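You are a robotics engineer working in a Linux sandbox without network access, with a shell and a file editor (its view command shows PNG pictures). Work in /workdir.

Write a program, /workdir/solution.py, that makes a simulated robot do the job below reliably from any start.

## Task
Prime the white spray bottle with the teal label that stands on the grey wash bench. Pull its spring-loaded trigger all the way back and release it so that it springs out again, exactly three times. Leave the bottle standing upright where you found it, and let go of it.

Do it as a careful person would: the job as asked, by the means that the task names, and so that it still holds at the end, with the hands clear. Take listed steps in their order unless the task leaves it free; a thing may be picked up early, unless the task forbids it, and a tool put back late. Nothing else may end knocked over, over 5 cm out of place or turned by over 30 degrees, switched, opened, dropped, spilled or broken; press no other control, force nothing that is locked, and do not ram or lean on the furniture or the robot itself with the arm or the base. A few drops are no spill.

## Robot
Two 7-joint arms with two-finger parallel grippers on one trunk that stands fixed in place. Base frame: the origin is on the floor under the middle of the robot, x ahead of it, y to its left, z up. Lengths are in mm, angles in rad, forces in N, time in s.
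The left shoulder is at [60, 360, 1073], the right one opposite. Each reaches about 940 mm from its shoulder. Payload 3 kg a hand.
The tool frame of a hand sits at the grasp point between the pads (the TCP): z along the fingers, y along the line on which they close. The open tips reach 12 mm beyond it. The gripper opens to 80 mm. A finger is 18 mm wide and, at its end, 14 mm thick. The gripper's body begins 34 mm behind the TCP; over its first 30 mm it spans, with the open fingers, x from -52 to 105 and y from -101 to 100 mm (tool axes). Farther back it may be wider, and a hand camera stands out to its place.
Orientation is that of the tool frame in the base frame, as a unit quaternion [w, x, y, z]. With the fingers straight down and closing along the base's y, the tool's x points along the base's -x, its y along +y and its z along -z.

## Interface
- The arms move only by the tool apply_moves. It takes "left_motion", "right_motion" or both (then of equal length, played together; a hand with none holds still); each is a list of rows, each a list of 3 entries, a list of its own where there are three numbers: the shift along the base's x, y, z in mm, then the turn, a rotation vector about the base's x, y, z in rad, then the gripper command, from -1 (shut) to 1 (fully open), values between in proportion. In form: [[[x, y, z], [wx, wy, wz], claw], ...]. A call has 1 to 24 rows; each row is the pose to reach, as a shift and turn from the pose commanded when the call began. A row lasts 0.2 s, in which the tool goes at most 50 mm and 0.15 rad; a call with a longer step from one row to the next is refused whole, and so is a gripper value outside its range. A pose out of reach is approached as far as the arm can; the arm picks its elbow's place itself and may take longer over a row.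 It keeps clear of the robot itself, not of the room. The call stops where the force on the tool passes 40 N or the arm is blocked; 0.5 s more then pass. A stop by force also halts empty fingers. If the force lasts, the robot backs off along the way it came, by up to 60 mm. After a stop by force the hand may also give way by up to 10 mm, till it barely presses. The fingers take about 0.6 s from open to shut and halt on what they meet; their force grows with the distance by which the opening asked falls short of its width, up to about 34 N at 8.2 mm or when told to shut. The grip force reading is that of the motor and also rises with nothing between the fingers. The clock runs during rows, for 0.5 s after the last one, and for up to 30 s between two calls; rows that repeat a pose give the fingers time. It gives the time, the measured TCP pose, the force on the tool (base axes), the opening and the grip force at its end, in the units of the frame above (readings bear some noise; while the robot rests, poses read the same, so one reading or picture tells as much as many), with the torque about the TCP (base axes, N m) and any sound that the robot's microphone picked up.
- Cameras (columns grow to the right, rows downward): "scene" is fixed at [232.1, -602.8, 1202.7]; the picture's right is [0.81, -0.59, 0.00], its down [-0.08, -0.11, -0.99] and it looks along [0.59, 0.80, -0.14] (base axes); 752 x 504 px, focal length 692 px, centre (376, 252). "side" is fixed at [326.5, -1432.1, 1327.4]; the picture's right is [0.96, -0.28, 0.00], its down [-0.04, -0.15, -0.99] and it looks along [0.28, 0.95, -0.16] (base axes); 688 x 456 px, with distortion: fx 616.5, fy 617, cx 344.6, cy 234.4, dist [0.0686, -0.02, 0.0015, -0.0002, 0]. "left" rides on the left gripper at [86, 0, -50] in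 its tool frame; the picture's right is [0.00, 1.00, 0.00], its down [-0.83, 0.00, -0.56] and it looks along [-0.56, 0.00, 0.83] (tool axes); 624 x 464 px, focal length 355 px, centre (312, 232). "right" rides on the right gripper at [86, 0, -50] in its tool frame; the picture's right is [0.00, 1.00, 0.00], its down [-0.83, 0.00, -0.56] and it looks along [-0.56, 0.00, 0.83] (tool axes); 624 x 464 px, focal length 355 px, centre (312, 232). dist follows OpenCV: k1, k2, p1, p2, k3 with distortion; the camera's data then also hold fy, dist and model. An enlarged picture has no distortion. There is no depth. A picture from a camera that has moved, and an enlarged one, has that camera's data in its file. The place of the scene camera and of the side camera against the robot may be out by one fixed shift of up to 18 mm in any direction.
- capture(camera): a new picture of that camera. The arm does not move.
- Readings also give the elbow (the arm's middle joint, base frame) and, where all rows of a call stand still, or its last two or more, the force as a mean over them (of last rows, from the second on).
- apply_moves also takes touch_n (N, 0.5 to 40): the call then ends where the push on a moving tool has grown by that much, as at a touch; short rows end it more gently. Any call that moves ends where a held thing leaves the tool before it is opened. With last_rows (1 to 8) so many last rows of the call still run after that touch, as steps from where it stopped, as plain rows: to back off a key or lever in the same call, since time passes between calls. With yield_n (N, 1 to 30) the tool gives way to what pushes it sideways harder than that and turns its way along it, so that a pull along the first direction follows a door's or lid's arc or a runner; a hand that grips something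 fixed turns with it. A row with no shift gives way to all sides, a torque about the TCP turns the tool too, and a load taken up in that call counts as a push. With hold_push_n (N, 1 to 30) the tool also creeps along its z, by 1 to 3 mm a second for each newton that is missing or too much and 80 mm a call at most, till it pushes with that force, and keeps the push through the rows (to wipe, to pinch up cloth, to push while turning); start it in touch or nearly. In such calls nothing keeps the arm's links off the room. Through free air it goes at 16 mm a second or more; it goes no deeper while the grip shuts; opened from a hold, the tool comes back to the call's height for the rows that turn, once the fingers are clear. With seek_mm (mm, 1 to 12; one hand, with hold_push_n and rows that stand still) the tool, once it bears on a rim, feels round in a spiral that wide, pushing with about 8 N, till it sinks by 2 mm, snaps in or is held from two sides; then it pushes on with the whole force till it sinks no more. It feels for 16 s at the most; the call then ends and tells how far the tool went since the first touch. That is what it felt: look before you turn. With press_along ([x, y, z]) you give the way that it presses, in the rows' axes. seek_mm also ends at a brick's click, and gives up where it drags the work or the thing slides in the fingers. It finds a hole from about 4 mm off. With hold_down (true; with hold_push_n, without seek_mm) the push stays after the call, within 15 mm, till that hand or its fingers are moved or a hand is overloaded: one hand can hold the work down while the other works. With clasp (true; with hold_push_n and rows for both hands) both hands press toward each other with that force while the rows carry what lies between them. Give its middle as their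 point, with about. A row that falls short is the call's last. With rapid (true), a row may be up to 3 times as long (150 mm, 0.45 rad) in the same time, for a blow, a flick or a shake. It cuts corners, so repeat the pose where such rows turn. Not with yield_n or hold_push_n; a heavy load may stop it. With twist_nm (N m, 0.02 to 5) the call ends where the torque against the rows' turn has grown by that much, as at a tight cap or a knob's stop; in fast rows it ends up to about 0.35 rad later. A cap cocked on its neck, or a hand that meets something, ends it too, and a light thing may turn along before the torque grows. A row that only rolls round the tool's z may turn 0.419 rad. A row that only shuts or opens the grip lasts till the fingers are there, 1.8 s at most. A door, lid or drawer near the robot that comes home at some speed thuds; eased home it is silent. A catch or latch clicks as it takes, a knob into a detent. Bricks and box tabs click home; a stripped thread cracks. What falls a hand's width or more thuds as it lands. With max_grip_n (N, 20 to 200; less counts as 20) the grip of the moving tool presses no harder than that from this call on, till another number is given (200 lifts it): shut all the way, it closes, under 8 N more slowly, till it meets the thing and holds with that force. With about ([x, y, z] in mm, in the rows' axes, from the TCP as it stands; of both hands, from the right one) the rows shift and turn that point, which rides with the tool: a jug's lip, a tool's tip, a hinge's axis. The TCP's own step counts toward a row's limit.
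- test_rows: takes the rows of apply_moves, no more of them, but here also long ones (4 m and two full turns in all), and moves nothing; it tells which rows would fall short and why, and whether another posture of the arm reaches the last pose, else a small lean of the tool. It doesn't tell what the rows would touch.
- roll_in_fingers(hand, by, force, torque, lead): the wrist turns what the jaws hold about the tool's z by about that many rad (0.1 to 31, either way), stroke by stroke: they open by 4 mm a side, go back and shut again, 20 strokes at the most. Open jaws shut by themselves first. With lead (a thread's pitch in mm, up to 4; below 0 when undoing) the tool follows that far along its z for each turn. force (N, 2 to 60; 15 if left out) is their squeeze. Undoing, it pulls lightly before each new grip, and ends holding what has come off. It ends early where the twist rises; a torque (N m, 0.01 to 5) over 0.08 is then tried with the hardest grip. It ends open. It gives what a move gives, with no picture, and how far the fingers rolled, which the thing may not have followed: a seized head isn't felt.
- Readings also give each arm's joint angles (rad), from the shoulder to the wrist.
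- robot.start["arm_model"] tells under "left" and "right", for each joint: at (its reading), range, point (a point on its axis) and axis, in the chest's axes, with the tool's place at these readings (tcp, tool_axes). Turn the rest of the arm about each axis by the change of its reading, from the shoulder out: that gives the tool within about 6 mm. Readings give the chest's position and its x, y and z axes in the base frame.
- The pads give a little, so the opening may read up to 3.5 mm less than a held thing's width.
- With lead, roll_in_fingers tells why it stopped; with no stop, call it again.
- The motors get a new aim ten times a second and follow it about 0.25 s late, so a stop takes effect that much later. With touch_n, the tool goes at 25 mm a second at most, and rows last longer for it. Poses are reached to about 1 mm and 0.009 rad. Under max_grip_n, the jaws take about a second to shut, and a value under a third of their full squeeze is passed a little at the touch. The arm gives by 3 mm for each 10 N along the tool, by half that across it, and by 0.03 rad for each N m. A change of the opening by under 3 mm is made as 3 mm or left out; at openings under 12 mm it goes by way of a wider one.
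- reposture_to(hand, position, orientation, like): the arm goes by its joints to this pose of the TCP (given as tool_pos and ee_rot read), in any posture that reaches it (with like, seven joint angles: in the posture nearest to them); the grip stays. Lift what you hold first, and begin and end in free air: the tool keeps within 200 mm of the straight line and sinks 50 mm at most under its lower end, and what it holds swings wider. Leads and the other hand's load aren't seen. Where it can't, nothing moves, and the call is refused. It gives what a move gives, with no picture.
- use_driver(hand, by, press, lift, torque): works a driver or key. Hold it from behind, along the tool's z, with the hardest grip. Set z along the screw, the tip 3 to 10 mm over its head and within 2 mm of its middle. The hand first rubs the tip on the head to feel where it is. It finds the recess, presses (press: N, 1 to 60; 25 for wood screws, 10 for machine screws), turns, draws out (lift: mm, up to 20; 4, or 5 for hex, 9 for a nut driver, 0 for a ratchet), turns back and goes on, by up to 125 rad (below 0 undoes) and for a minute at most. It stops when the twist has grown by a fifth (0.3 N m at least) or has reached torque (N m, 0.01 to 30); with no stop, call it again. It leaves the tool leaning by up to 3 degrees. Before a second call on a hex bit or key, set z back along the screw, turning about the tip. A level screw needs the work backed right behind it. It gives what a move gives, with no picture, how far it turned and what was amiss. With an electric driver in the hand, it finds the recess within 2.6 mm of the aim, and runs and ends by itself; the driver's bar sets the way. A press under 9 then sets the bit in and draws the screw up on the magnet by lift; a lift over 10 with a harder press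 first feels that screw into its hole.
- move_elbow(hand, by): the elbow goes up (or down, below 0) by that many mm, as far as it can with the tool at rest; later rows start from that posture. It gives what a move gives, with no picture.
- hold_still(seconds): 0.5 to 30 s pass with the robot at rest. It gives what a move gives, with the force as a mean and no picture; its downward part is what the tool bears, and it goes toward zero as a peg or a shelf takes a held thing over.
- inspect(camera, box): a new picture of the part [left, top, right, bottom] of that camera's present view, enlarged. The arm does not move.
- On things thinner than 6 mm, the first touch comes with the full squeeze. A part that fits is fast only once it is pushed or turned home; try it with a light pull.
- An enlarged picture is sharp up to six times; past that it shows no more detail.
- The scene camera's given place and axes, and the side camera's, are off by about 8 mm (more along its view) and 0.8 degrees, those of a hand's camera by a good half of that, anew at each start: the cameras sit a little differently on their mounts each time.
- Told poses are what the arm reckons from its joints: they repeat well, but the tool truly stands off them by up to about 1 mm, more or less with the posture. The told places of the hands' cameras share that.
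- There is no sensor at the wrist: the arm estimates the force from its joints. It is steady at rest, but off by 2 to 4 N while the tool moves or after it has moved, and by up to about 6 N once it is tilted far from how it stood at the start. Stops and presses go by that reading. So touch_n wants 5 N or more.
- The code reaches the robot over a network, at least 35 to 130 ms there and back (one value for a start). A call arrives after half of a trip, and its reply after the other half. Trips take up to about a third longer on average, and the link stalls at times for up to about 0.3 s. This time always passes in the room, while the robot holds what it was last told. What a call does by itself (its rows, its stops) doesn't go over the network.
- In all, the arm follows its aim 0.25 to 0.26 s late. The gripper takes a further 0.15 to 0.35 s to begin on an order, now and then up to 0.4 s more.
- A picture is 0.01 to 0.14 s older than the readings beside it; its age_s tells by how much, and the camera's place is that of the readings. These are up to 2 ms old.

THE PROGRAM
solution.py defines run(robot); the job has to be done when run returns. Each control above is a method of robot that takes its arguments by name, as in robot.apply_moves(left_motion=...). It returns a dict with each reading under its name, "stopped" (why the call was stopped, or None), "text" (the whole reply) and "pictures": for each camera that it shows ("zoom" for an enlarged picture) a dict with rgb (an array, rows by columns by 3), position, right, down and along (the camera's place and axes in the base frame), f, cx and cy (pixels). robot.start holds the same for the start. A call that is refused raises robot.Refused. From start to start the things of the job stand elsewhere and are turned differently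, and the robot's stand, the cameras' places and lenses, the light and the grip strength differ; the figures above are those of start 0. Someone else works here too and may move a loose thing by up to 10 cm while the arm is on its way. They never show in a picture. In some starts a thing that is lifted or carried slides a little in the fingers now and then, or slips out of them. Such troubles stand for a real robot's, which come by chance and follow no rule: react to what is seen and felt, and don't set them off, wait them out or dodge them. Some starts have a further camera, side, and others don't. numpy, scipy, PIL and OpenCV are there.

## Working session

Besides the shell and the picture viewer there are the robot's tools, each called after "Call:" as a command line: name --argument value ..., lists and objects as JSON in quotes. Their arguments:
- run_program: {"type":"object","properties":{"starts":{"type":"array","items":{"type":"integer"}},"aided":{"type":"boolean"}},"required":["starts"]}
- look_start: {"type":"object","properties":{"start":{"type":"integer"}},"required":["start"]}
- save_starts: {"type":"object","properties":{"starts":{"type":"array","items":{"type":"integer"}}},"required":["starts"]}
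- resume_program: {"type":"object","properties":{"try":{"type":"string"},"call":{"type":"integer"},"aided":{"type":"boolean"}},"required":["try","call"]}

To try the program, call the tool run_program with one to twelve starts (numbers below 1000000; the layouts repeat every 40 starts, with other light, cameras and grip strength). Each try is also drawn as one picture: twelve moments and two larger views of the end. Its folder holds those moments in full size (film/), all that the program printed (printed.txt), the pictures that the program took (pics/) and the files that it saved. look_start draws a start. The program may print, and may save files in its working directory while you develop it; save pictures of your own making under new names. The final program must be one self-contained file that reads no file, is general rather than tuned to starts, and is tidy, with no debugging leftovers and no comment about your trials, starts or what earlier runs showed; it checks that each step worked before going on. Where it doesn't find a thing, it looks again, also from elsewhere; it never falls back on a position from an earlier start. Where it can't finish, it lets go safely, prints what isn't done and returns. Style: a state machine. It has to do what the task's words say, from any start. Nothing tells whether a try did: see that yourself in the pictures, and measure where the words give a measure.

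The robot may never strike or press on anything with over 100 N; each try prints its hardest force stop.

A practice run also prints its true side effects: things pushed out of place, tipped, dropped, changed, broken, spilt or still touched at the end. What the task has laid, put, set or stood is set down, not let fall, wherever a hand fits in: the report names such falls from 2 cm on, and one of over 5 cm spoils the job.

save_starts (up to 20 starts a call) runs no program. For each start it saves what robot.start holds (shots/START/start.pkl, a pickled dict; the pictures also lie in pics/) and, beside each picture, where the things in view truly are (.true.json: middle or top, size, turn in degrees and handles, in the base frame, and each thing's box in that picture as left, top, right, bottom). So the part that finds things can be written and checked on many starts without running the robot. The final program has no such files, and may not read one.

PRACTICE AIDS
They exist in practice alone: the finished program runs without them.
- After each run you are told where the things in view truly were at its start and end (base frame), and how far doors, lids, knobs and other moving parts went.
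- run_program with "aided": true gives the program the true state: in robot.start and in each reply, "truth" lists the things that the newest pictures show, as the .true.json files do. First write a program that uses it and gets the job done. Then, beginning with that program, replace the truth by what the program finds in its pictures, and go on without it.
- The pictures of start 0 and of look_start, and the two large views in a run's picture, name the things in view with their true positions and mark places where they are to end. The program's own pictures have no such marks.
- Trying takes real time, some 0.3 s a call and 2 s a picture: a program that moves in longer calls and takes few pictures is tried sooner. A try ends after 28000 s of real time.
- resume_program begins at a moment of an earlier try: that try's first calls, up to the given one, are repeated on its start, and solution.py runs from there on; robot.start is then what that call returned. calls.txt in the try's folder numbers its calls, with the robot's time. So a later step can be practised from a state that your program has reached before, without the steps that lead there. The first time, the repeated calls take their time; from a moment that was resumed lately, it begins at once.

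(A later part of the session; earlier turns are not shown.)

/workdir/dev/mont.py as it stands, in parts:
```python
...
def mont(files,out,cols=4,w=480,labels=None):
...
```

View /workdir/dev/m.png

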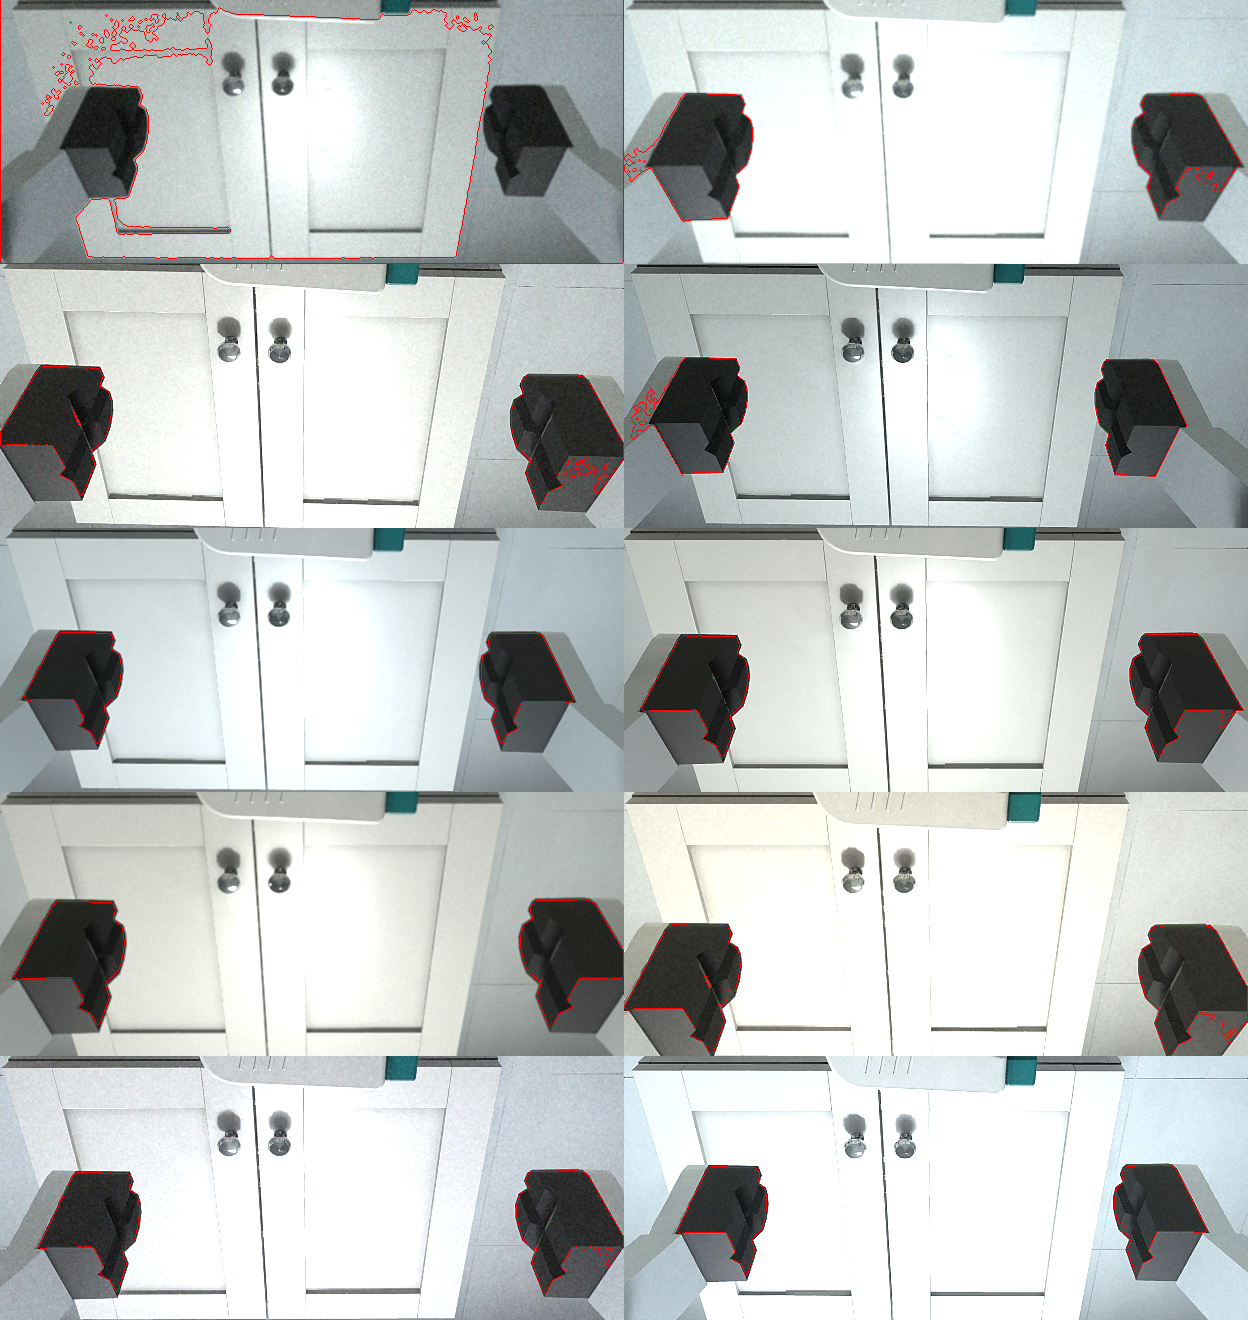

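```bash
cd /workdir; ls; ls runs dev; cat dev/lib.py; cat dev/pads.py; cat solution.py
```

```text
dev
pics
runs
shots
solution.py
start0
dev:
lib.py
m.png
mont.py
pads.py
rect.py

runs:
003_start0
004_start0
005_start0
006_start1
006_start10
006_start11
006_start14
006_start18
006_start2
006_start20
006_start28
006_start4
006_start5
007_start11
008_start11
008_start28
009_start11
009_start18
009_start28
010_start18
010_start28
import numpy as np, pickle
from scipy.spatial.transform import Rotation as Rot
def pose(r,h):
    q=r[h+'_ee_rot']; return np.array(r[h+'_tool_pos'],float),Rot.from_quat([q[1],q[2],q[3],q[0]]).as_matrix()
def quat(R):
    q=Rot.from_matrix(R).as_quat(); return [float(q[3]),float(q[0]),float(q[1]),float(q[2])]
def frame(yaw,pitch,up=False):
    z=np.array([np.cos(yaw)*np.cos(pitch),np.sin(yaw)*np.cos(pitch),-np.sin(pitch)])
    y=np.array([-np.sin(yaw),np.cos(yaw),0.])*(-1 if up else 1)
    return np.column_stack([np.cross(y,z),y,z])
class A:
    def __init__(s,robot,verbose=False): s.verbose=verbose; s.robot=robot; s.r=robot.start; s.claw={'left':1,'right':1}
    def go(s,h,p,R,step=40,astep=0.13,claw=None,**kw):
        if claw is not None: s.claw[h]=claw
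        for _ in range(4):
            p0,R0=pose(s.r,h); d=np.array(p)-p0; w=Rot.from_matrix(R@R0.T).as_rotvec()
            n=max(1,int(np.ceil(max(np.linalg.norm(d)/step,np.linalg.norm(w)/astep))))
            rows=[[(d*i/n).tolist(),(w*i/n).tolist(),s.claw[h]] for i in range(1,min(n,24)+1)]
            s.r=s.robot.apply_moves(**{h+'_motion':rows},**kw)
            if n<=24 or s.r['stopped']: break
        p1,R1=pose(s.r,h)
        if s.verbose: print('go',h,np.round(p,1),'err',np.round(p1-p,1),round(float(np.linalg.norm(Rot.from_matrix(R@R1.T).as_rotvec())),3),s.r['stopped'],s.r[h+'_joint angles'],s.r[h+'_contact_force'],list(s.r.get('pictures',{})))
        return s.r
def proj(pic,P):
    d=np.atleast_2d(P)-pic['position']; z=d@pic['along']
    return np.column_stack([pic['cx']+pic['f']*(d@pic['right'])/z,pic['cy']+pic['f']*(d@pic['down'])/z])
import sys,pickle,glob,cv2,numpy as np
sys.path.insert(0,'dev'); from lib import *; from mont import mont
from scipy import ndimage as ndi
def pads(pic):
    g=cv2.GaussianBlur(pic['rgb'].astype(np.float32).mean(2),(0,0),1.0)
    H,W=g.shape; out=[]; M=np.zeros((H,W),bool)
    for s in (-1,1):
        u=int(pic['cx']+s*pic['f']*0.50); v=int(pic['cy']+pic['f']*0.455); r=int(pic['f']*0.02)
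        lev=np.median(g[v-r:v+r,max(0,u-r):u+r])
        m=ndi.binary_opening(g<lev*1.5+4,iterations=2)
        lab,_=ndi.label(m); b=lab==lab[v,u]; M|=b
        rows,cols=np.nonzero(b)
        inner=cols.max()+1 if s<0 else cols.min()
        cc=np.arange(int(inner+s*pic['f']*0.06),int(inner+s*pic['f']*0.13),s)
        top=np.median(b[:,cc].argmax(0))
        out+=[(inner-pic['cx'])/pic['f'],(top-pic['cy'])/pic['f'],lev]
    return out,M
if __name__=='__main__':
    ims=[];F=[]
    for d in sorted(glob.glob('runs/006*')):
        for n,r,m in pickle.load(open(d+'/log.pkl','rb')):
            if n=='fingers':
                p=r['pictures']['zoom']; o,M=pads(p); F.append(o); P,R=pose(m,'right')
                print(d,np.round(o,4),m['right_gripper_width'],(R.T@(p['position']-P)).round(1),(R.T@p['along']).round(3))
                im=cv2.convertScaleAbs(p['rgb'][...,::-1],alpha=2); cs,_=cv2.findContours(M.astype(np.uint8),cv2.RETR_LIST,1); cv2.drawContours(im,cs,-1,(0,0,255),1); ims.append(im[200:])
    F=np.array(F); print(F.mean(0).round(4),F.std(0).round(4))
    cv2.imwrite('dev/m.png',np.vstack([np.hstack(ims[i:i+2]) for i in range(0,10,2)]))
import numpy as np, pickle
from scipy.spatial.transform import Rotation as Rot
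def pose(r,h):
    q=r[h+'_ee_rot']; return np.array(r[h+'_tool_pos'],float),Rot.from_quat([q[1],q[2],q[3],q[0]]).as_matrix()
def quat(R):
    q=Rot.from_matrix(R).as_quat(); return [float(q[3]),float(q[0]),float(q[1]),float(q[2])]
def frame(yaw,pitch,up=False):
    z=np.array([np.cos(yaw)*np.cos(pitch),np.sin(yaw)*np.cos(pitch),-np.sin(pitch)])
    y=np.array([-np.sin(yaw),np.cos(yaw),0.])*(-1 if up else 1)
    return np.column_stack([np.cross(y,z),y,z])
class A:
    def __init__(s,robot,verbose=False): s.verbose=verbose; s.robot=robot; s.r=robot.start; s.claw={'left':1,'right':1}
    def go(s,h,p,R,step=40,astep=0.13,claw=None,**kw):
        if claw is not None: s.claw[h]=claw
        for _ in range(4):
            p0,R0=pose(s.r,h); d=np.array(p)-p0; w=Rot.from_matrix(R@R0.T).as_rotvec()
            n=max(1,int(np.ceil(max(np.linalg.norm(d)/step,np.linalg.norm(w)/astep))))
            rows=[[(d*i/n).tolist(),(w*i/n).tolist(),s.claw[h]] for i in range(1,min(n,24)+1)]
            s.r=s.robot.apply_moves(**{h+'_motion':rows},**kw)
            if n<=24 or s.r['stopped']: break
        p1,R1=pose(s.r,h)
        if s.verbose: print('go',h,np.round(p,1),'err',np.round(p1-p,1),round(float(np.linalg.norm(Rot.from_matrix(R@R1.T).as_rotvec())),3),s.r['stopped'],s.r[h+'_joint angles'],s.r[h+'_contact_force'],list(s.r.get('pictures',{})))
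        return s.r
def proj(pic,P):
    d=np.atleast_2d(P)-pic['position']; z=d@pic['along']
    return np.column_stack([pic['cx']+pic['f']*(d@pic['right'])/z,pic['cy']+pic['f']*(d@pic['down'])/z])
def run(robot):
    a=A(robot); out=open('out.txt','w'); st={}
    def P(*x,**k): print(*x,file=out,flush=True,**k)
    def upd(r):
        for t in r['truth']:
            if t['name']=='spray bottle trigger':
                ax=np.array(t['axis']); ax/=np.linalg.norm(ax); n=np.cross([0,0,-1.],ax); n/=np.linalg.norm(n)
                neck=np.array(t['pivot'])-35*n; neck[2]=0
                st['neck']=neck; st['n']=n; st['yaw']=np.arctan2(n[1],n[0])-np.pi/2; st['piv']=np.array(t['pivot'])
            if t['name']=='spray bottle': st['c']=np.array(t['centre'])
    def tr(r):
        T={t['name']:t for t in r['truth']}; b=T['spray bottle']; t=T['spray bottle trigger']
        M=np.array([st['n'],np.cross(st['n'],[0,0,1]),[0,0,1]])
        f=lambda v:','.join('%d'%round(x) for x in M@v)
        return 'a%d p%s c%s t%d y%d'%(t['now'],f(t['pivot']-st['piv']),f(b['centre']-st['c']),b['tilt'],b['yaw'])
    def S(name):
        r=a.r; P('|',name,r['right_gripper_width'],round(r['right_finger_force']),(r.get('heard') or '')[:2],'STOP' if r['stopped'] else '',tr(r),end=' ')
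    upd(robot.start); c=lambda w:w/40-1
    def now():
        t=[t for t in a.r['truth'] if t['name']=='spray bottle trigger'][0]
        return float((np.array(t['pivot'])-st['piv'])@st['n'])
    def poll(n):
        v=[]
        for _ in range(n):
            r=robot.test_rows(right_motion=[[[0,0,0],[0,0,0],1]])
            v.append('%d'%[t for t in r['truth'] if t['name']=='spray bottle trigger'][0]['now']+(r.get('heard') or ''))
        P('<'+' '.join(v)+'>',end=' ')
    def J(n): P(n,a.r['time'],a.r['right_tool_pos'],a.r['right_joint angles'],a.r['right_elbow'],a.r['stopped'])
    a.go('right',[600,-250,1230],frame(np.radians(35),np.radians(50))); J('survey'); robot.capture(camera='right')
    R=frame(st['yaw'],np.radians(25)); p=st['neck']+st['n']*15+[0,0,1070]-R[:,2]*200
    a.r=robot.reposture_to(hand='right',position=p.tolist(),orientation=quat(R),like=[0.4,0.3,-0.1,1.8,1.8,0.5,-1.9]); J('view'); robot.capture(camera='right')
    r=robot.test_rows(right_motion=[[(R[:,2]*200).tolist(),[0,0,0],1],[(R[:,2]*300).tolist(),[0,0,0],1]]); P({k:v for k,v in r.items() if k!='truth'})
    r=robot.test_rows(right_motion=[[(R[:,2]*100).tolist(),[0,0,0],1]]); P({k:v for k,v in r.items() if k!='truth'})
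    for z,wp,mg,w0,lead in [(1070,52.4,22,70,0),(1070,52.4,30,70,0),(1070,52.4,200,70,1)]:
        R=frame(st['yaw'],np.radians(10)); fw=np.array([np.cos(st['yaw']),np.sin(st['yaw']),0])
        d=0
        at=lambda u:st['neck']+st['n']*(u+d)+[0,0,z]
        a.go('right',at(15)-fw*60,R,claw=1); r=robot.capture(camera='right'); upd(r); P('VAR',z,mg,w0,lead)
        a.go('right',at(15),R,step=6); J('in')
        for k in range(3):
            a.go('right',at(15),R,claw=c(w0))
            sh=-st['n']*(15+16.5-wp/2)
            rows=[[(sh*.4).tolist(),[0,0,0],c(w0)]]*lead+[[sh.tolist(),[0,0,0],-1]]
            a.r=robot.apply_moves(right_motion=rows,max_grip_n=mg); S('shut'); poll(8)
            a.r=robot.hold_still(seconds=.5); P(a.r.get('heard'),a.r['right_gripper_width'],a.r['right_finger_force'],end=' ')
            a.claw['right']=1
            a.r=robot.apply_moves(right_motion=[[[0,0,0],[0,0,0],1]]); P(a.r.get('heard'),end=' ')
            a.go('right',at(15),R,claw=1)
            a.r=robot.hold_still(seconds=.5); S('mid'); P()
            d=now()
        a.go('right',at(15),R); 
        a.go('right',at(15)-fw*20,R,step=4)
        a.go('right',at(15)-fw*60,R,step=8); r=robot.capture(camera='right'); P('END',tr(r)); upd(r)
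        if [t for t in r['truth'] if t['name']=='spray bottle'][0]['tilt']>2: return
    a.go('right',at(15)-fw*150,R)
```

```bash
cd /workdir; cat dev/mont.py; cat dev/rect.py; ls runs/006_start1 runs/006_start1/pics; cat shots/0/pics/*scene*.true.json | head -80
```

```text
import sys,cv2,numpy as np
def mont(files,out,cols=4,w=480,labels=None):
    ims=[]
    for i,f in enumerate(files):
        im=cv2.imread(f) if isinstance(f,str) else f
        if im is None: im=np.zeros((300,400,3),np.uint8)
        h=int(w*0.72); s=min(w/im.shape[1],h/im.shape[0])
        r=cv2.resize(im,None,fx=s,fy=s,interpolation=cv2.INTER_AREA if s<1 else cv2.INTER_CUBIC)
        c=np.zeros((h,w,3),np.uint8); c[:min(h,r.shape[0]),:min(w,r.shape[1])]=r[:h,:w]
        cv2.putText(c,labels[i] if labels else (f[-32:] if isinstance(f,str) else str(i)),(4,14),0,0.45,(0,255,255),1)
        ims.append(c)
    while len(ims)%cols: ims.append(np.zeros_like(ims[0]))
    cv2.imwrite(out,np.vstack([np.hstack(ims[i:i+cols]) for i in range(0,len(ims),cols)]))
if __name__=='__main__':
    mont(sys.argv[4:],sys.argv[1],int(sys.argv[2]),int(sys.argv[3]))
import sys,pickle,cv2,numpy as np
sys.path.insert(0,'dev'); from lib import *
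def rect(pic,c,yaw,S=6,u0=-70,u1=75,z0=1030,z1=1140,off=0,grid=True):
    n=np.array([np.cos(yaw),np.sin(yaw),0]); m=np.array([-n[1],n[0],0])
    U,Z=np.meshgrid(np.arange(u0,u1,1/S),np.arange(z1,z0,-1/S))
    P=np.array([c[0],c[1],0])+U[...,None]*n+Z[...,None]*np.array([0,0,1.])+off*m
    uv=proj(pic,P.reshape(-1,3)).reshape(U.shape+(2,)).astype(np.float32)-0.5
    im=cv2.remap(pic['rgb'][...,::-1],uv[...,0],uv[...,1],cv2.INTER_CUBIC)
    im=cv2.convertScaleAbs(im,alpha=1.7)
    if grid:
        o=im.copy()
        for u in range(u0,u1,10):
            x=int((u-u0)*S); cv2.line(o,(x,0),(x,im.shape[0]),(0,255,255),1); cv2.putText(im,str(u),(x+2,12),0,.4,(0,0,255),1)
        for z in range(z0,z1,10):
            y=int((z1-z)*S); cv2.line(o,(0,y),(im.shape[1],y),(0,255,255),1); cv2.putText(im,str(z),(2,y-2),0,.4,(0,0,255),1)
        im=cv2.addWeighted(im,.75,o,.25,0)
    return im
if __name__=='__main__':
    log=dict(pickle.load(open('runs/003_start0/log.pkl','rb')))
    ims=[rect(log[k]['pictures']['zoom'],(868,-19),np.radians(135)) for k in ['az','bz','cz','dz']]
    cv2.imwrite('dev/m.png',np.vstack([np.hstack(ims[:2]),np.hstack(ims[2:])]))
    print({k:v for k,v in log['az']['pictures']['zoom'].items() if k!='rgb'},log['az']['pictures']['zoom']['rgb'].shape)
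    print(log['az'].keys(), log['a'].keys())
runs/006_start1:
calls.txt
film
film.png
log.pkl
pics
printed.txt
solution.py

runs/006_start1/pics:
000_left.json
000_left.png
000_right.json
000_right.png
000_scene.json
000_scene.png
002_right.json
002_right.png
004_right.json
004_right.png
007_right.json
007_right.png
008_zoom.json
008_zoom.png
010_right.json
010_right.png
012_right.json
012_right.png
019_right.json
019_right.png
024_right.json
024_right.png
046_right.json
046_right.png
{"time_s": 0.0, "things": [{"name": "spray bottle trigger", "centre": [842.0, 7.0, 1085.0], "handles": [[837.0, 11.0, 1080.0]], "moves": "turns", "axis": [-0.71, -0.71, 0.0], "pivot": [845.0, 4.0, 1108.0], "now": -0.0, "shut_open": [0.0, 20.0], "box": [468, 232, 482, 270]}, {"name": "washing machine start button", "centre": [578.0, 246.0, 760.0], "handles": [[577.0, 245.0, 760.0]], "moves": "slides", "axis": [0.71, 0.71, 0.0], "now": -0.0, "shut_open": [0.0, 2.0], "box": [196, 486, 208, 498]}, {"name": "spray bottle", "centre": [868.0, -19.0, 995.0], "size": [111.0, 58.0, 270.0], "yaw": -45.0, "tilt": 0, "foot_top_z": [860.0, 1130.0], "box": [459, 210, 551, 436]}, {"name": "washing machine power button", "centre": [504.0, 320.0, 760.0], "handles": [[503.0, 319.0, 760.0]], "moves": "slides", "axis": [0.71, 0.71, 0.0], "now": -0.0, "shut_open": [0.0, 2.0], "box": [121, 482, 134, 494]}]}
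```

```bash
cd /workdir; python3 dev/mont.py dev/m.png 3 620 runs/006_start1/pics/000_scene.png runs/006_start1/pics/002_right.png runs/006_start1/pics/004_right.png runs/006_start1/pics/007_right.png runs/006_start1/pics/008_zoom.png runs/006_start1/pics/010_right.png runs/006_start1/pics/012_right.png runs/006_start1/pics/019_right.png runs/006_start1/pics/024_right.png; cat runs/006_start1/solution.py | tail -45
```

```text
def proj(pic,P):
    d=np.atleast_2d(P)-pic['position']; z=d@pic['along']
    return np.column_stack([pic['cx']+pic['f']*(d@pic['right'])/z,pic['cy']+pic['f']*(d@pic['down'])/z])
def run(robot):
    a=A(robot); log=[]
    st={}
    def upd(r):
        for t in r['truth']:
            if t['name']=='spray bottle trigger':
                ax=np.array(t['axis']); ax/=np.linalg.norm(ax); n=np.cross([0,0,-1.],ax); n/=np.linalg.norm(n)
                neck=np.array(t['pivot'])-35*n; neck[2]=1069
                if 'neck' in st and np.linalg.norm(neck-st['neck'])>6: print('MOVED',st['neck'].round(),neck.round(),n.round(2),a.r['time'],a.r['right_tool_pos'])
                st['neck']=neck; st['n']=n; st['yaw']=np.arctan2(n[1],n[0])-np.pi/2
    def shot(name,box=None,cam='right'):
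        r=robot.capture(camera=cam) if box is None else robot.inspect(camera=cam,box=box)
        log.append((name,r,a.r)); upd(r)
        tr=[t for t in r['truth'] if 'spray' in t['name']]
        if name[0] in 'pre': print('S',name,a.r['right_gripper_width'],a.r['right_finger_force'],[(t.get('now'),t['centre'],t.get('tilt'),t.get('yaw')) for t in tr],[l for l in a.r['text'].split('\n') if not l.startswith(('left','right','chest','time'))])
    upd(robot.start)
    c=lambda w:w/40-1
    tcp=lambda w,gap:st['neck']+st['n']*(-16.5-gap+w/2)
    p0,_=pose(robot.start,'right')
    a.go('right',[min(p0[0],540),p0[1],1160],frame(np.radians(30),np.radians(45))); shot('survey')
    for name,pitch,d in (('mid',30,200),('close',10,120),('near',10,60)):
        for _ in range(3):
            R=frame(st['yaw'],np.radians(pitch)); p=tcp(80,8)
            a.go('right',p-R[:,2]*d,R); shot(name)
            if np.linalg.norm(p-tcp(80,8))<5: break
        if name=='close': shot('fingers',[80,340,544,464])
    a.go('right',p,R,step=10); shot('in')
    a.go('right',tcp(68,2),R,claw=c(68))
    neck,n=st['neck'],st['n']
    tcp=lambda w,gap:neck+n*(-16.5-gap+w/2)
    for k in range(3):
        for w in (62,57,52):
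            a.go('right',tcp(w,0),R,claw=c(w)); print('  ',a.r['right_gripper_width'],a.r['right_finger_force'],a.r.get('heard'))
        a.go('right',tcp(52,0),R,claw=c(42)); print('  ',a.r['right_gripper_width'],a.r['right_finger_force'],a.r.get('heard'))
        if k==0: shot('pulled')
        for w in (57,62,68):
            a.go('right',tcp(w,0 if w<64 else 2),R,claw=c(w)); print('  ',a.r['right_gripper_width'],a.r['right_finger_force'],a.r.get('heard'))
        if k==0: shot('released')
    a.go('right',p,R,claw=1);a.r=robot.hold_still(seconds=.8)
    a.go('right',p-R[:,2]*150,R); shot('end')
    pickle.dump(log,open('log.pkl','wb'))
    print('-'*1500)
```

View /workdir/dev/m.png

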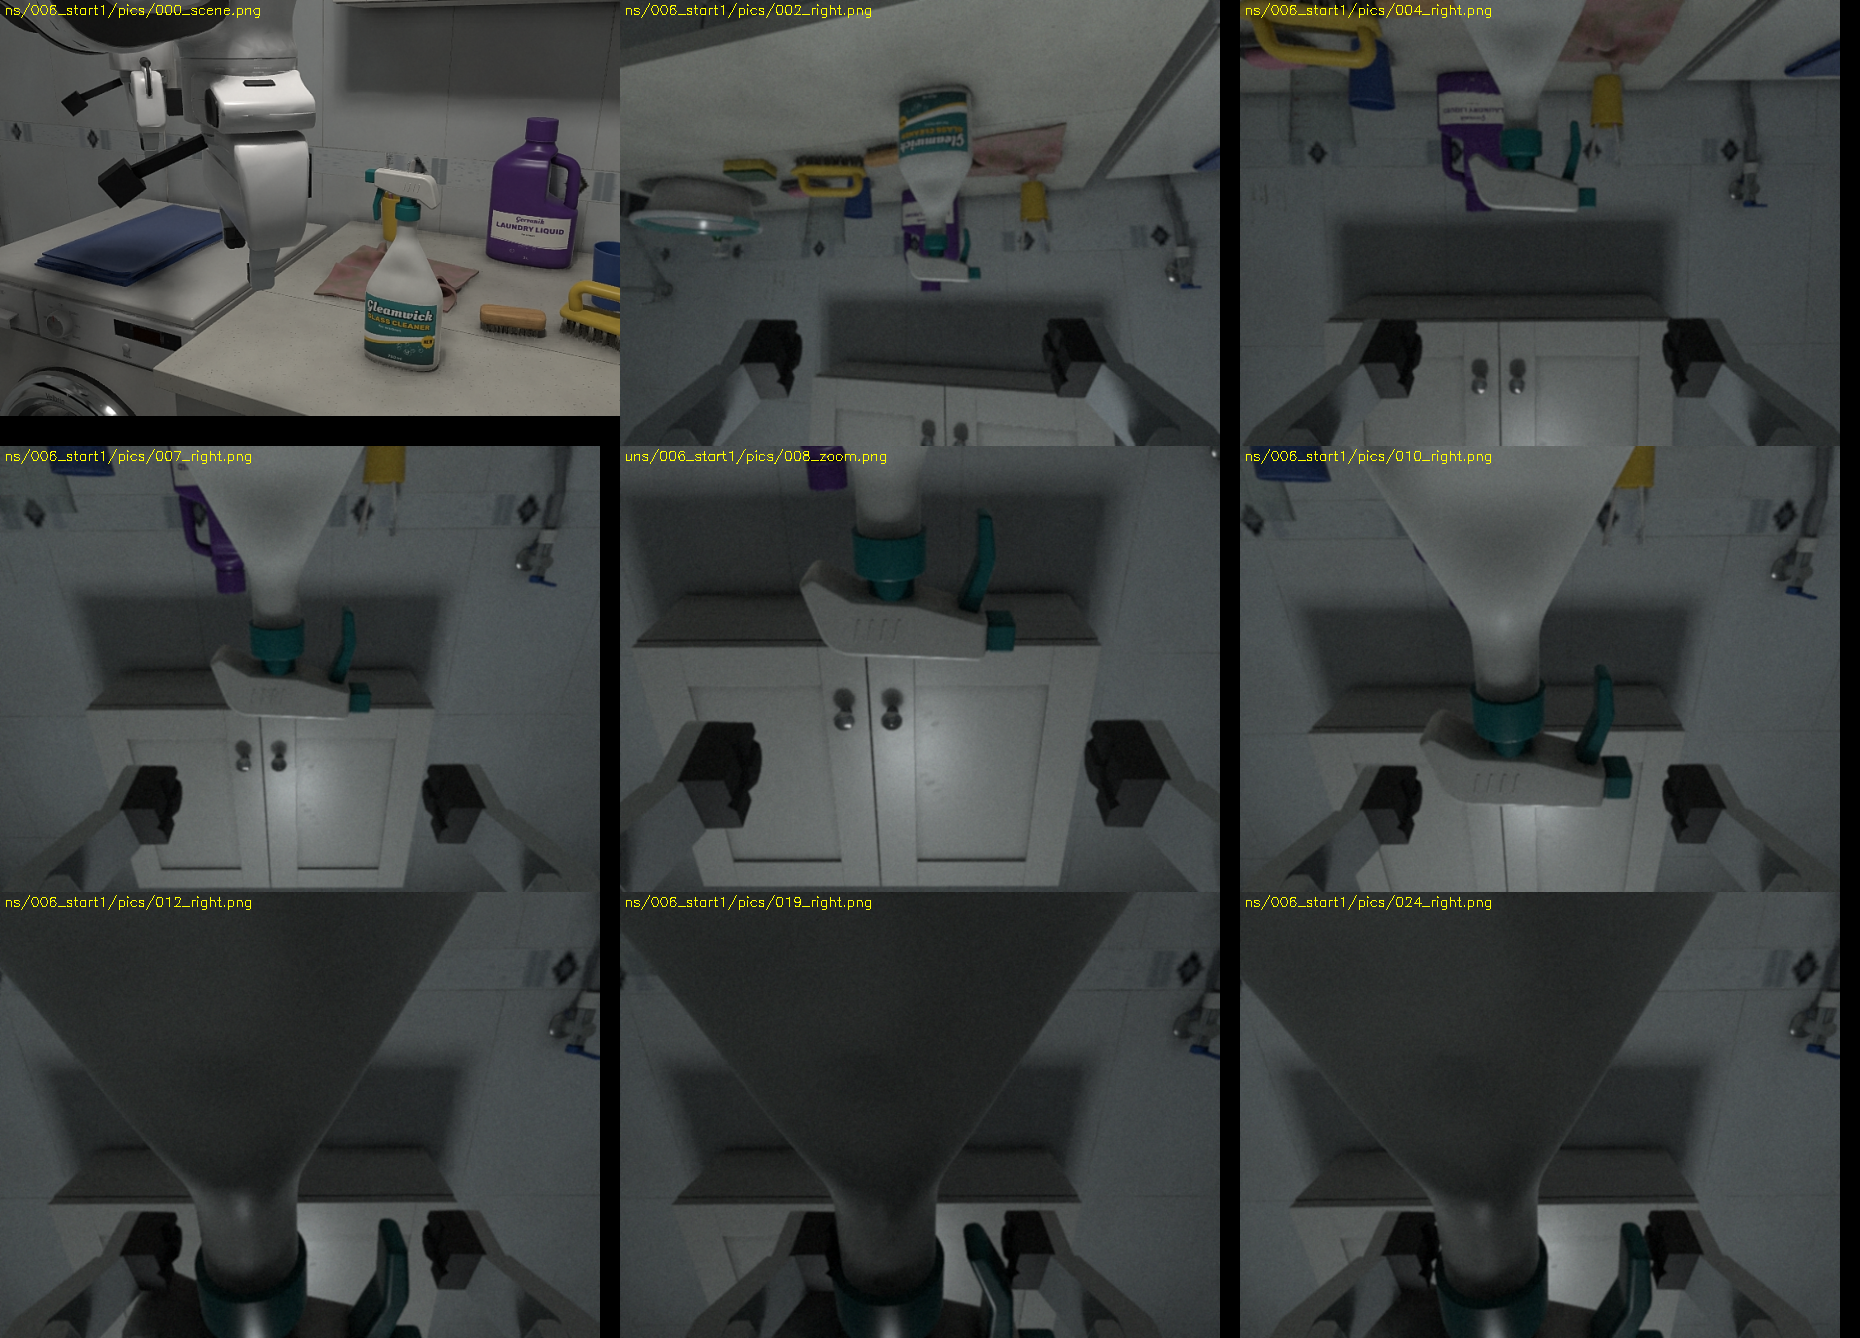

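```bash
cd /workdir; cat > dev/vis.py <<'EOF'
import cv2
import numpy as np
from scipy import ndimage
from scipy.optimize import least_squares
from scipy.spatial import ConvexHull
from scipy.spatial.transform import Rotation

def turn(vector):
    return Rotation.from_rotvec(vector).as_matrix()

def drum(radius, low, high):
    angles = np.linspace(0, 2 * np.pi, 24, endpoint=False)
    return np.array([(radius * np.cos(a), radius * np.sin(a), z) for a in angles for z in (low, high)])

def prism(outline, half_width):
    return np.array([(u, s * half_width, z) for u, z in outline for s in (-1, 1)], float)

PIVOT = np.array([35.0, 0.0, 39.0])
G0=dict(cr=16.5,c0=0,c1=19,sr=11,nr=13.5,tw=7,
        tbu=32,tfu=41,ebu=40,ebz=13,efu=47,efz=12,pfu=44.5,pfz=-7,pbu=38.5,pbz=-7,
        n0=45,n1=58,nz0=44,nz1=60,nw=8,sw=14,su=31,sf=36)
def model(g):
    return [
    (drum(g['cr'], g['c0'], g['c1']), True, False),
    (drum(g['sr'], g['c1'], g['su']+1), True, False),
    (prism([(g['tbu'], 37), (g['tfu'], 39), (g['efu'], g['efz']), (g['ebu'], g['ebz'])], g['tw']), True, True),
    (prism([(g['ebu'], g['ebz']), (g['efu'], g['efz']), (g['pfu'], g['pfz']), (g['pbu'], g['pbz'])], g['tw']), True, True),
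    (prism([(g['n0'], g['nz0']), (g['n1'], g['nz0']), (g['n1'], g['nz1']), (g['n0'], g['nz1'])], g['nw']), True, False),
    (drum(g['nr'], -25, g['c0']), False, False),
    (prism([(-30, g['su']), (11, g['su']), (g['n0'], g['sf']), (g['n0'], 61), (-25, 61)], g['sw']), False, False),
    ]
PARTS=model(G0)

def placed(points, hinged, head):
    if hinged:
        points = (points - PIVOT) @ turn([0, head[4], 0]).T + PIVOT
    return points @ turn([0, 0, head[3]]).T + head[:3]

class View:
    def __init__(self, picture, mount=None):
        self.rgb = picture['rgb']
        self.origin = np.array(picture['position'], float)
        self.axes = np.column_stack([picture['right'], picture['down'], picture['along']])
        self.axes0,self.origin0=self.axes,self.origin
        if mount is not None: self.set_mount(mount)
        self.f, self.centre = picture['f'], np.array([picture['cx'], picture['cy']])
        self.teal = teal_mask(self.rgb)
        self.gap = ndimage.distance_transform_edt(~self.teal) - ndimage.distance_transform_edt(self.teal)
        self.gap = ndimage.gaussian_filter(self.gap - 0.5 * np.sign(self.gap), 0.8)
    def set_mount(self,mount):
        self.origin = self.origin0 + self.axes0 @ mount[:3]
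        self.axes = self.axes0 @ turn(mount[3:])
    def project(self, points):
        local = (points - self.origin) @ self.axes
        return self.centre + self.f * local[..., :2] / np.maximum(local[..., 2:], 1.0)
    def rays(self, pixels):
        return np.column_stack([(pixels - self.centre) / self.f, np.ones(len(pixels))]) @ self.axes.T
    def inside(self, pixels, margin=3):
        return np.all((pixels > margin) & (pixels < np.array(self.teal.shape[::-1]) - margin), axis=-1)
    def gap_at(self, pixels):
        return ndimage.map_coordinates(self.gap, [pixels[..., 1] - 0.5, pixels[..., 0] - 0.5], order=1, mode='nearest')

def teal_mask(rgb):
    smooth = cv2.GaussianBlur(rgb.astype(np.float32), (0, 0), 1.0) + 1.0
    cast = np.median((smooth / smooth[..., 1:2]).reshape(-1, 3)[::7], axis=0)
    red, green, blue = np.moveaxis(smooth / np.clip(cast,0.8,1.25), 2, 0)
    return (red < 0.62 * green) & (blue > 0.7 * green) & (blue < 1.3 * green) & (green - red > 4)

def expected_teal(view, head, pixels, parts=None):
    rays = view.rays(pixels)
    nearest, teal = np.full(len(pixels), np.inf), np.zeros(len(pixels), bool)
    for corners, is_teal, hinged in parts or PARTS:
        planes = ConvexHull(placed(corners, hinged, head) - view.origin).equations
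        slope = rays @ planes[:, :3].T
        reach = -planes[:, 3] / np.where(np.abs(slope) < 1e-9, 1e-9, slope)
        enter = np.where(slope < 0, reach, 0).max(axis=1)
        leave = np.where(slope >= 0, reach, np.inf).min(axis=1)
        hit = (enter < leave) & (enter < nearest)
        nearest[hit], teal[hit] = enter[hit], is_teal
    return teal

def outline(view, head, parts=None):
    """returns list (part index, i, j, t)"""
    parts=parts or PARTS
    out=[];pix=[];nor=[]
    for k,(corners, is_teal, hinged) in enumerate(parts):
        pixels = view.project(placed(corners, hinged, head))
        ring = ConvexHull(pixels).vertices
        for i, j in zip(ring, np.roll(ring, -1)):
            count = int(np.ceil(np.linalg.norm(corners[j] - corners[i]) / 2.5))
            d=pixels[j]-pixels[i]; n=np.array([d[1],-d[0]])/np.linalg.norm(d)
            for t in (np.arange(count) + 0.5) / count:
                out.append((k,i,j,t)); pix.append(view.project(placed((corners[i]*(1-t)+corners[j]*t)[None],hinged,head))[0]); nor.append(n)
    pix=np.array(pix);nor=np.array(nor)
    step=0.6*view.f/np.linalg.norm(head[:3]-view.origin)
    a=expected_teal(view,head,pix+nor*step,parts); b=expected_teal(view,head,pix-nor*step,parts)
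    isteal=np.array([parts[o[0]][1] for o in out])
    keep=(b==isteal)&(a!=b)&view.inside(pix)
    return [o for o,kk in zip(out,keep) if kk]

def opoints(ol,head,parts):
    ol=np.array(ol); P=np.zeros((len(ol),3))
    for k,(c,_,h) in enumerate(parts):
        m=ol[:,0]==k
        if m.any():
            i=ol[m,1].astype(int);j=ol[m,2].astype(int);t=ol[m,3:4]
            P[m]=placed(c[i]*(1-t)+c[j]*t,h,head)
    return P

def true_head(truth):
    t=[t for t in truth if t['name']=='spray bottle trigger'][0]
    ax=np.array(t['axis']); n=np.cross([0,0,-1.],ax); n/=np.linalg.norm(n)
    return np.r_[np.array(t['pivot'])-35*n-[0,0,39],np.arctan2(n[1],n[0]),np.radians(t['now'])]

def overlay(view,head,parts=None,S=3,pad=25,gain=1.8):
    parts=parts or PARTS
    P=view.project(opoints(outline(view,head,parts),head,parts))
    H,W=view.teal.shape
    x0,y0=np.maximum(P.min(0)-pad,0).astype(int); x1,y1=np.minimum(P.max(0)+pad,[W,H]).astype(int)
    S=600/max(x1-x0,(y1-y0)/.72)
    im=cv2.resize(cv2.convertScaleAbs(view.rgb[y0:y1,x0:x1,::-1],alpha=gain),None,fx=S,fy=S,interpolation=cv2.INTER_CUBIC)
    m=cv2.resize(view.gap[y0:y1,x0:x1],None,fx=S,fy=S)<0
    cs,_=cv2.findContours(m.astype(np.uint8),cv2.RETR_LIST,1); cv2.drawContours(im,cs,-1,(0,255,255),1)
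    for p in P: cv2.circle(im,tuple(np.round((p-[x0,y0])*S-.5).astype(int).tolist()),2,(0,0,255),-1)
    return im
EOF
cat > dev/t1.py <<'EOF'
import sys,pickle,glob; sys.path.insert(0,'dev')
from vis import *; from mont import mont
ims=[];lab=[]
log=pickle.load(open('runs/003_start0/log.pkl','rb'))
for n,r in log:
    if n.endswith('z') and r.get('pictures'):
        v=View(r['pictures']['zoom']); h=true_head(r['truth'])
        for _ in range(4):
            ol=outline(v,h)
            s=least_squares(lambda x:v.gap_at(v.project(opoints(ol,np.r_[x,0],PARTS))),h[:4],loss='soft_l1',x_scale=[1,1,1,.02],diff_step=None)
            h=np.r_[s.x,0]
        print(n,(h-true_head(r['truth'])).round(3))
        ims.append(overlay(v,h)); lab.append(n)
mont(ims,'dev/m.png',3,620,lab)
EOF
python3 dev/t1.py
```

```text
az [5.937 3.137 4.633 0.112 0.   ]
bz [4.775 3.841 4.86  0.155 0.   ]
cz [ 7.346 -2.503  5.858 -0.083  0.   ]
dz [ 7.054 16.02   5.002  0.108  0.   ]
ez [1.9   0.229 7.811 0.036 0.   ]
fz [7.738 6.481 0.193 0.021 0.   ]
```

View /workdir/dev/m.png

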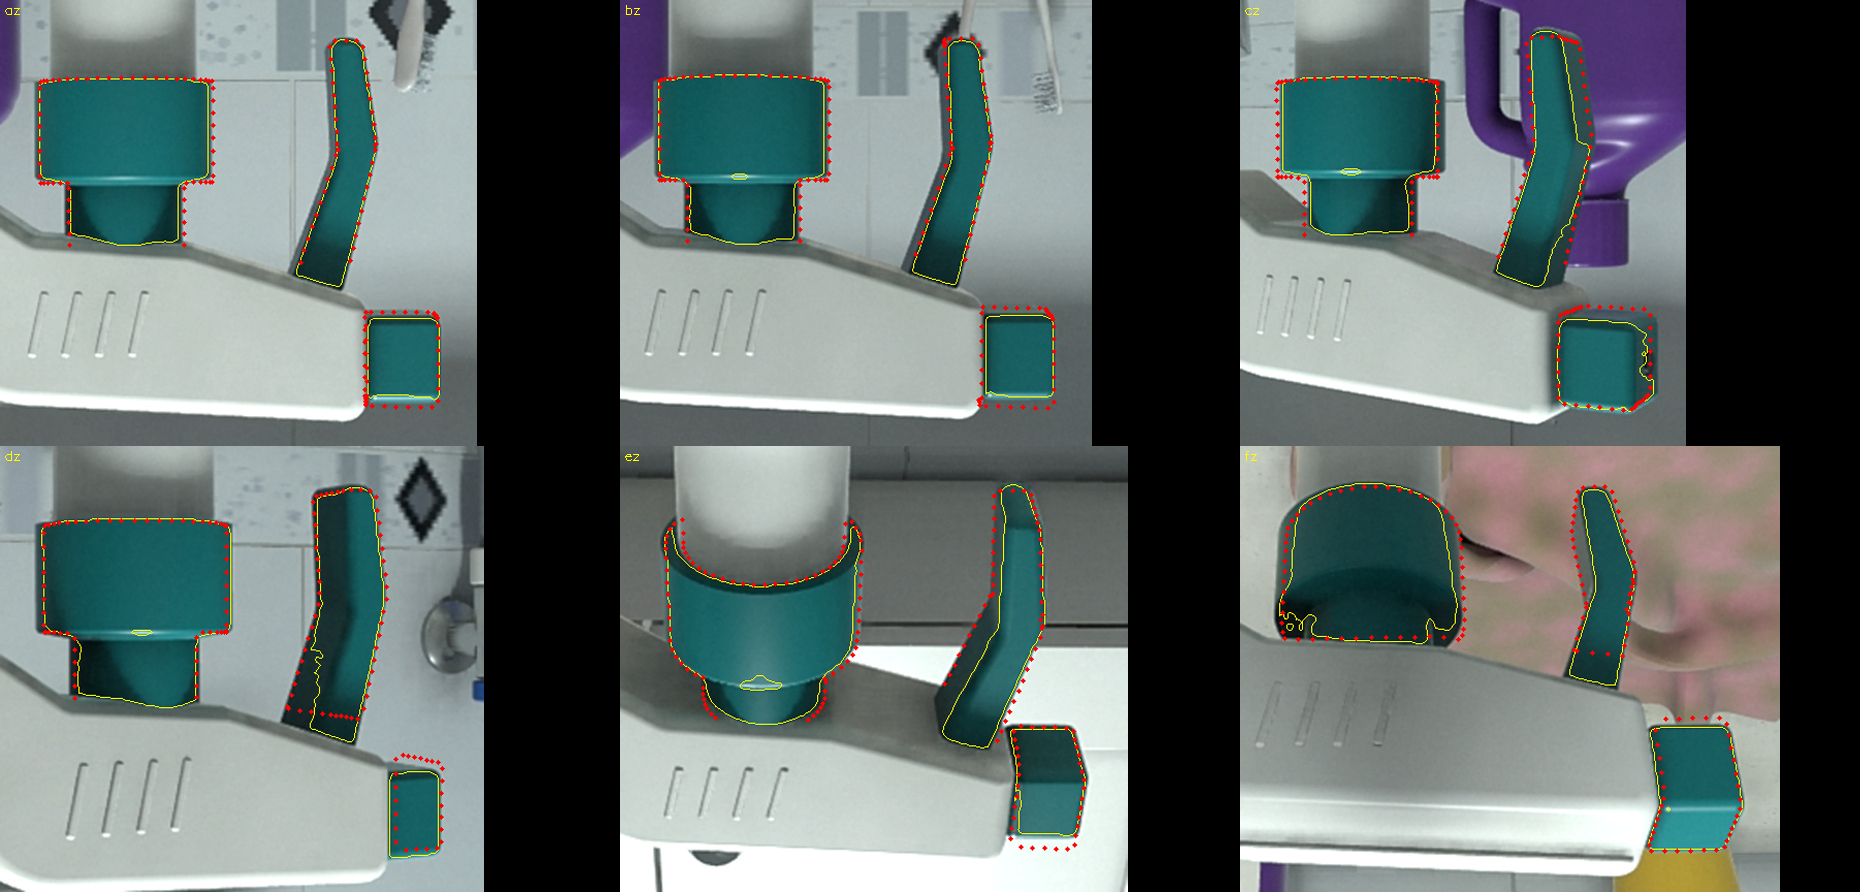

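```bash
cd /workdir; cat > dev/t2.py <<'EOF'
import sys,pickle,glob; sys.path.insert(0,'dev')
from vis import *; from mont import mont
ims=[];lab=[]
def show(pic,h):
    v=View(pic); P=v.project(np.vstack([placed(c,hh,h) for c,t,hh in PARTS if t])); H,W=v.teal.shape
    x0,y0=np.maximum(P.min(0)-25,0).astype(int); x1,y1=np.minimum(P.max(0)+25,[W,H]).astype(int)
    s=cv2.GaussianBlur(pic['rgb'].astype(np.float32),(0,0),1.0)+1
    cast=np.median((s/s[...,1:2]).reshape(-1,3)[::7],axis=0); s=s/cast
    r=(2*s[...,0]/(s[...,1]+s[...,2]))[y0:y1,x0:x1]
    pal=np.array([[255,0,0],[255,255,0],[0,200,0],[0,255,255],[0,128,255],[0,0,255],[60,60,60]],np.uint8)
    print(cast.round(2),s[y0:y1,x0:x1][r<.6].mean(0).round(0))
    return cv2.convertScaleAbs(pic['rgb'][y0:y1,x0:x1,::-1],alpha=2),pal[np.digitize(r,[.5,.6,.7,.78,.85,.92])]
log=dict(pickle.load(open('runs/003_start0/log.pkl','rb')))
for n in ['cz','ez']:
    ims+=show(log[n]['pictures']['zoom'],true_head(log[n]['truth'])); lab+=[n,n]
for d in ['1','2','10','11','20']:
    for n,r,m in pickle.load(open('runs/006_start%s/log.pkl'%d,'rb')):
        if n in('near','in'): ims+=show(r['pictures']['right'],true_head(r['truth'])); lab+=[d+n]*2
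mont(ims,'dev/m.png',4,400,lab)
EOF
python3 dev/t2.py
```

```text
[0.93 1.   1.  ] [16. 49. 50.]
[0.95 1.   0.98] [21. 51. 53.]
[0.93 1.   1.  ] [13. 35. 36.]
[0.93 1.   1.  ] [ 9. 20. 21.]
[0.96 1.   0.99] [16. 41. 42.]
[0.96 1.   0.97] [12. 25. 25.]
[0.93 1.   1.01] [20. 51. 52.]
[0.93 1.   1.  ] [14. 30. 30.]
[0.97 1.   0.99] [17. 43. 44.]
[0.96 1.   0.98] [11. 24. 24.]
[0.97 1.   0.98] [15. 39. 40.]
[0.97 1.   0.96] [14. 28. 28.]
```

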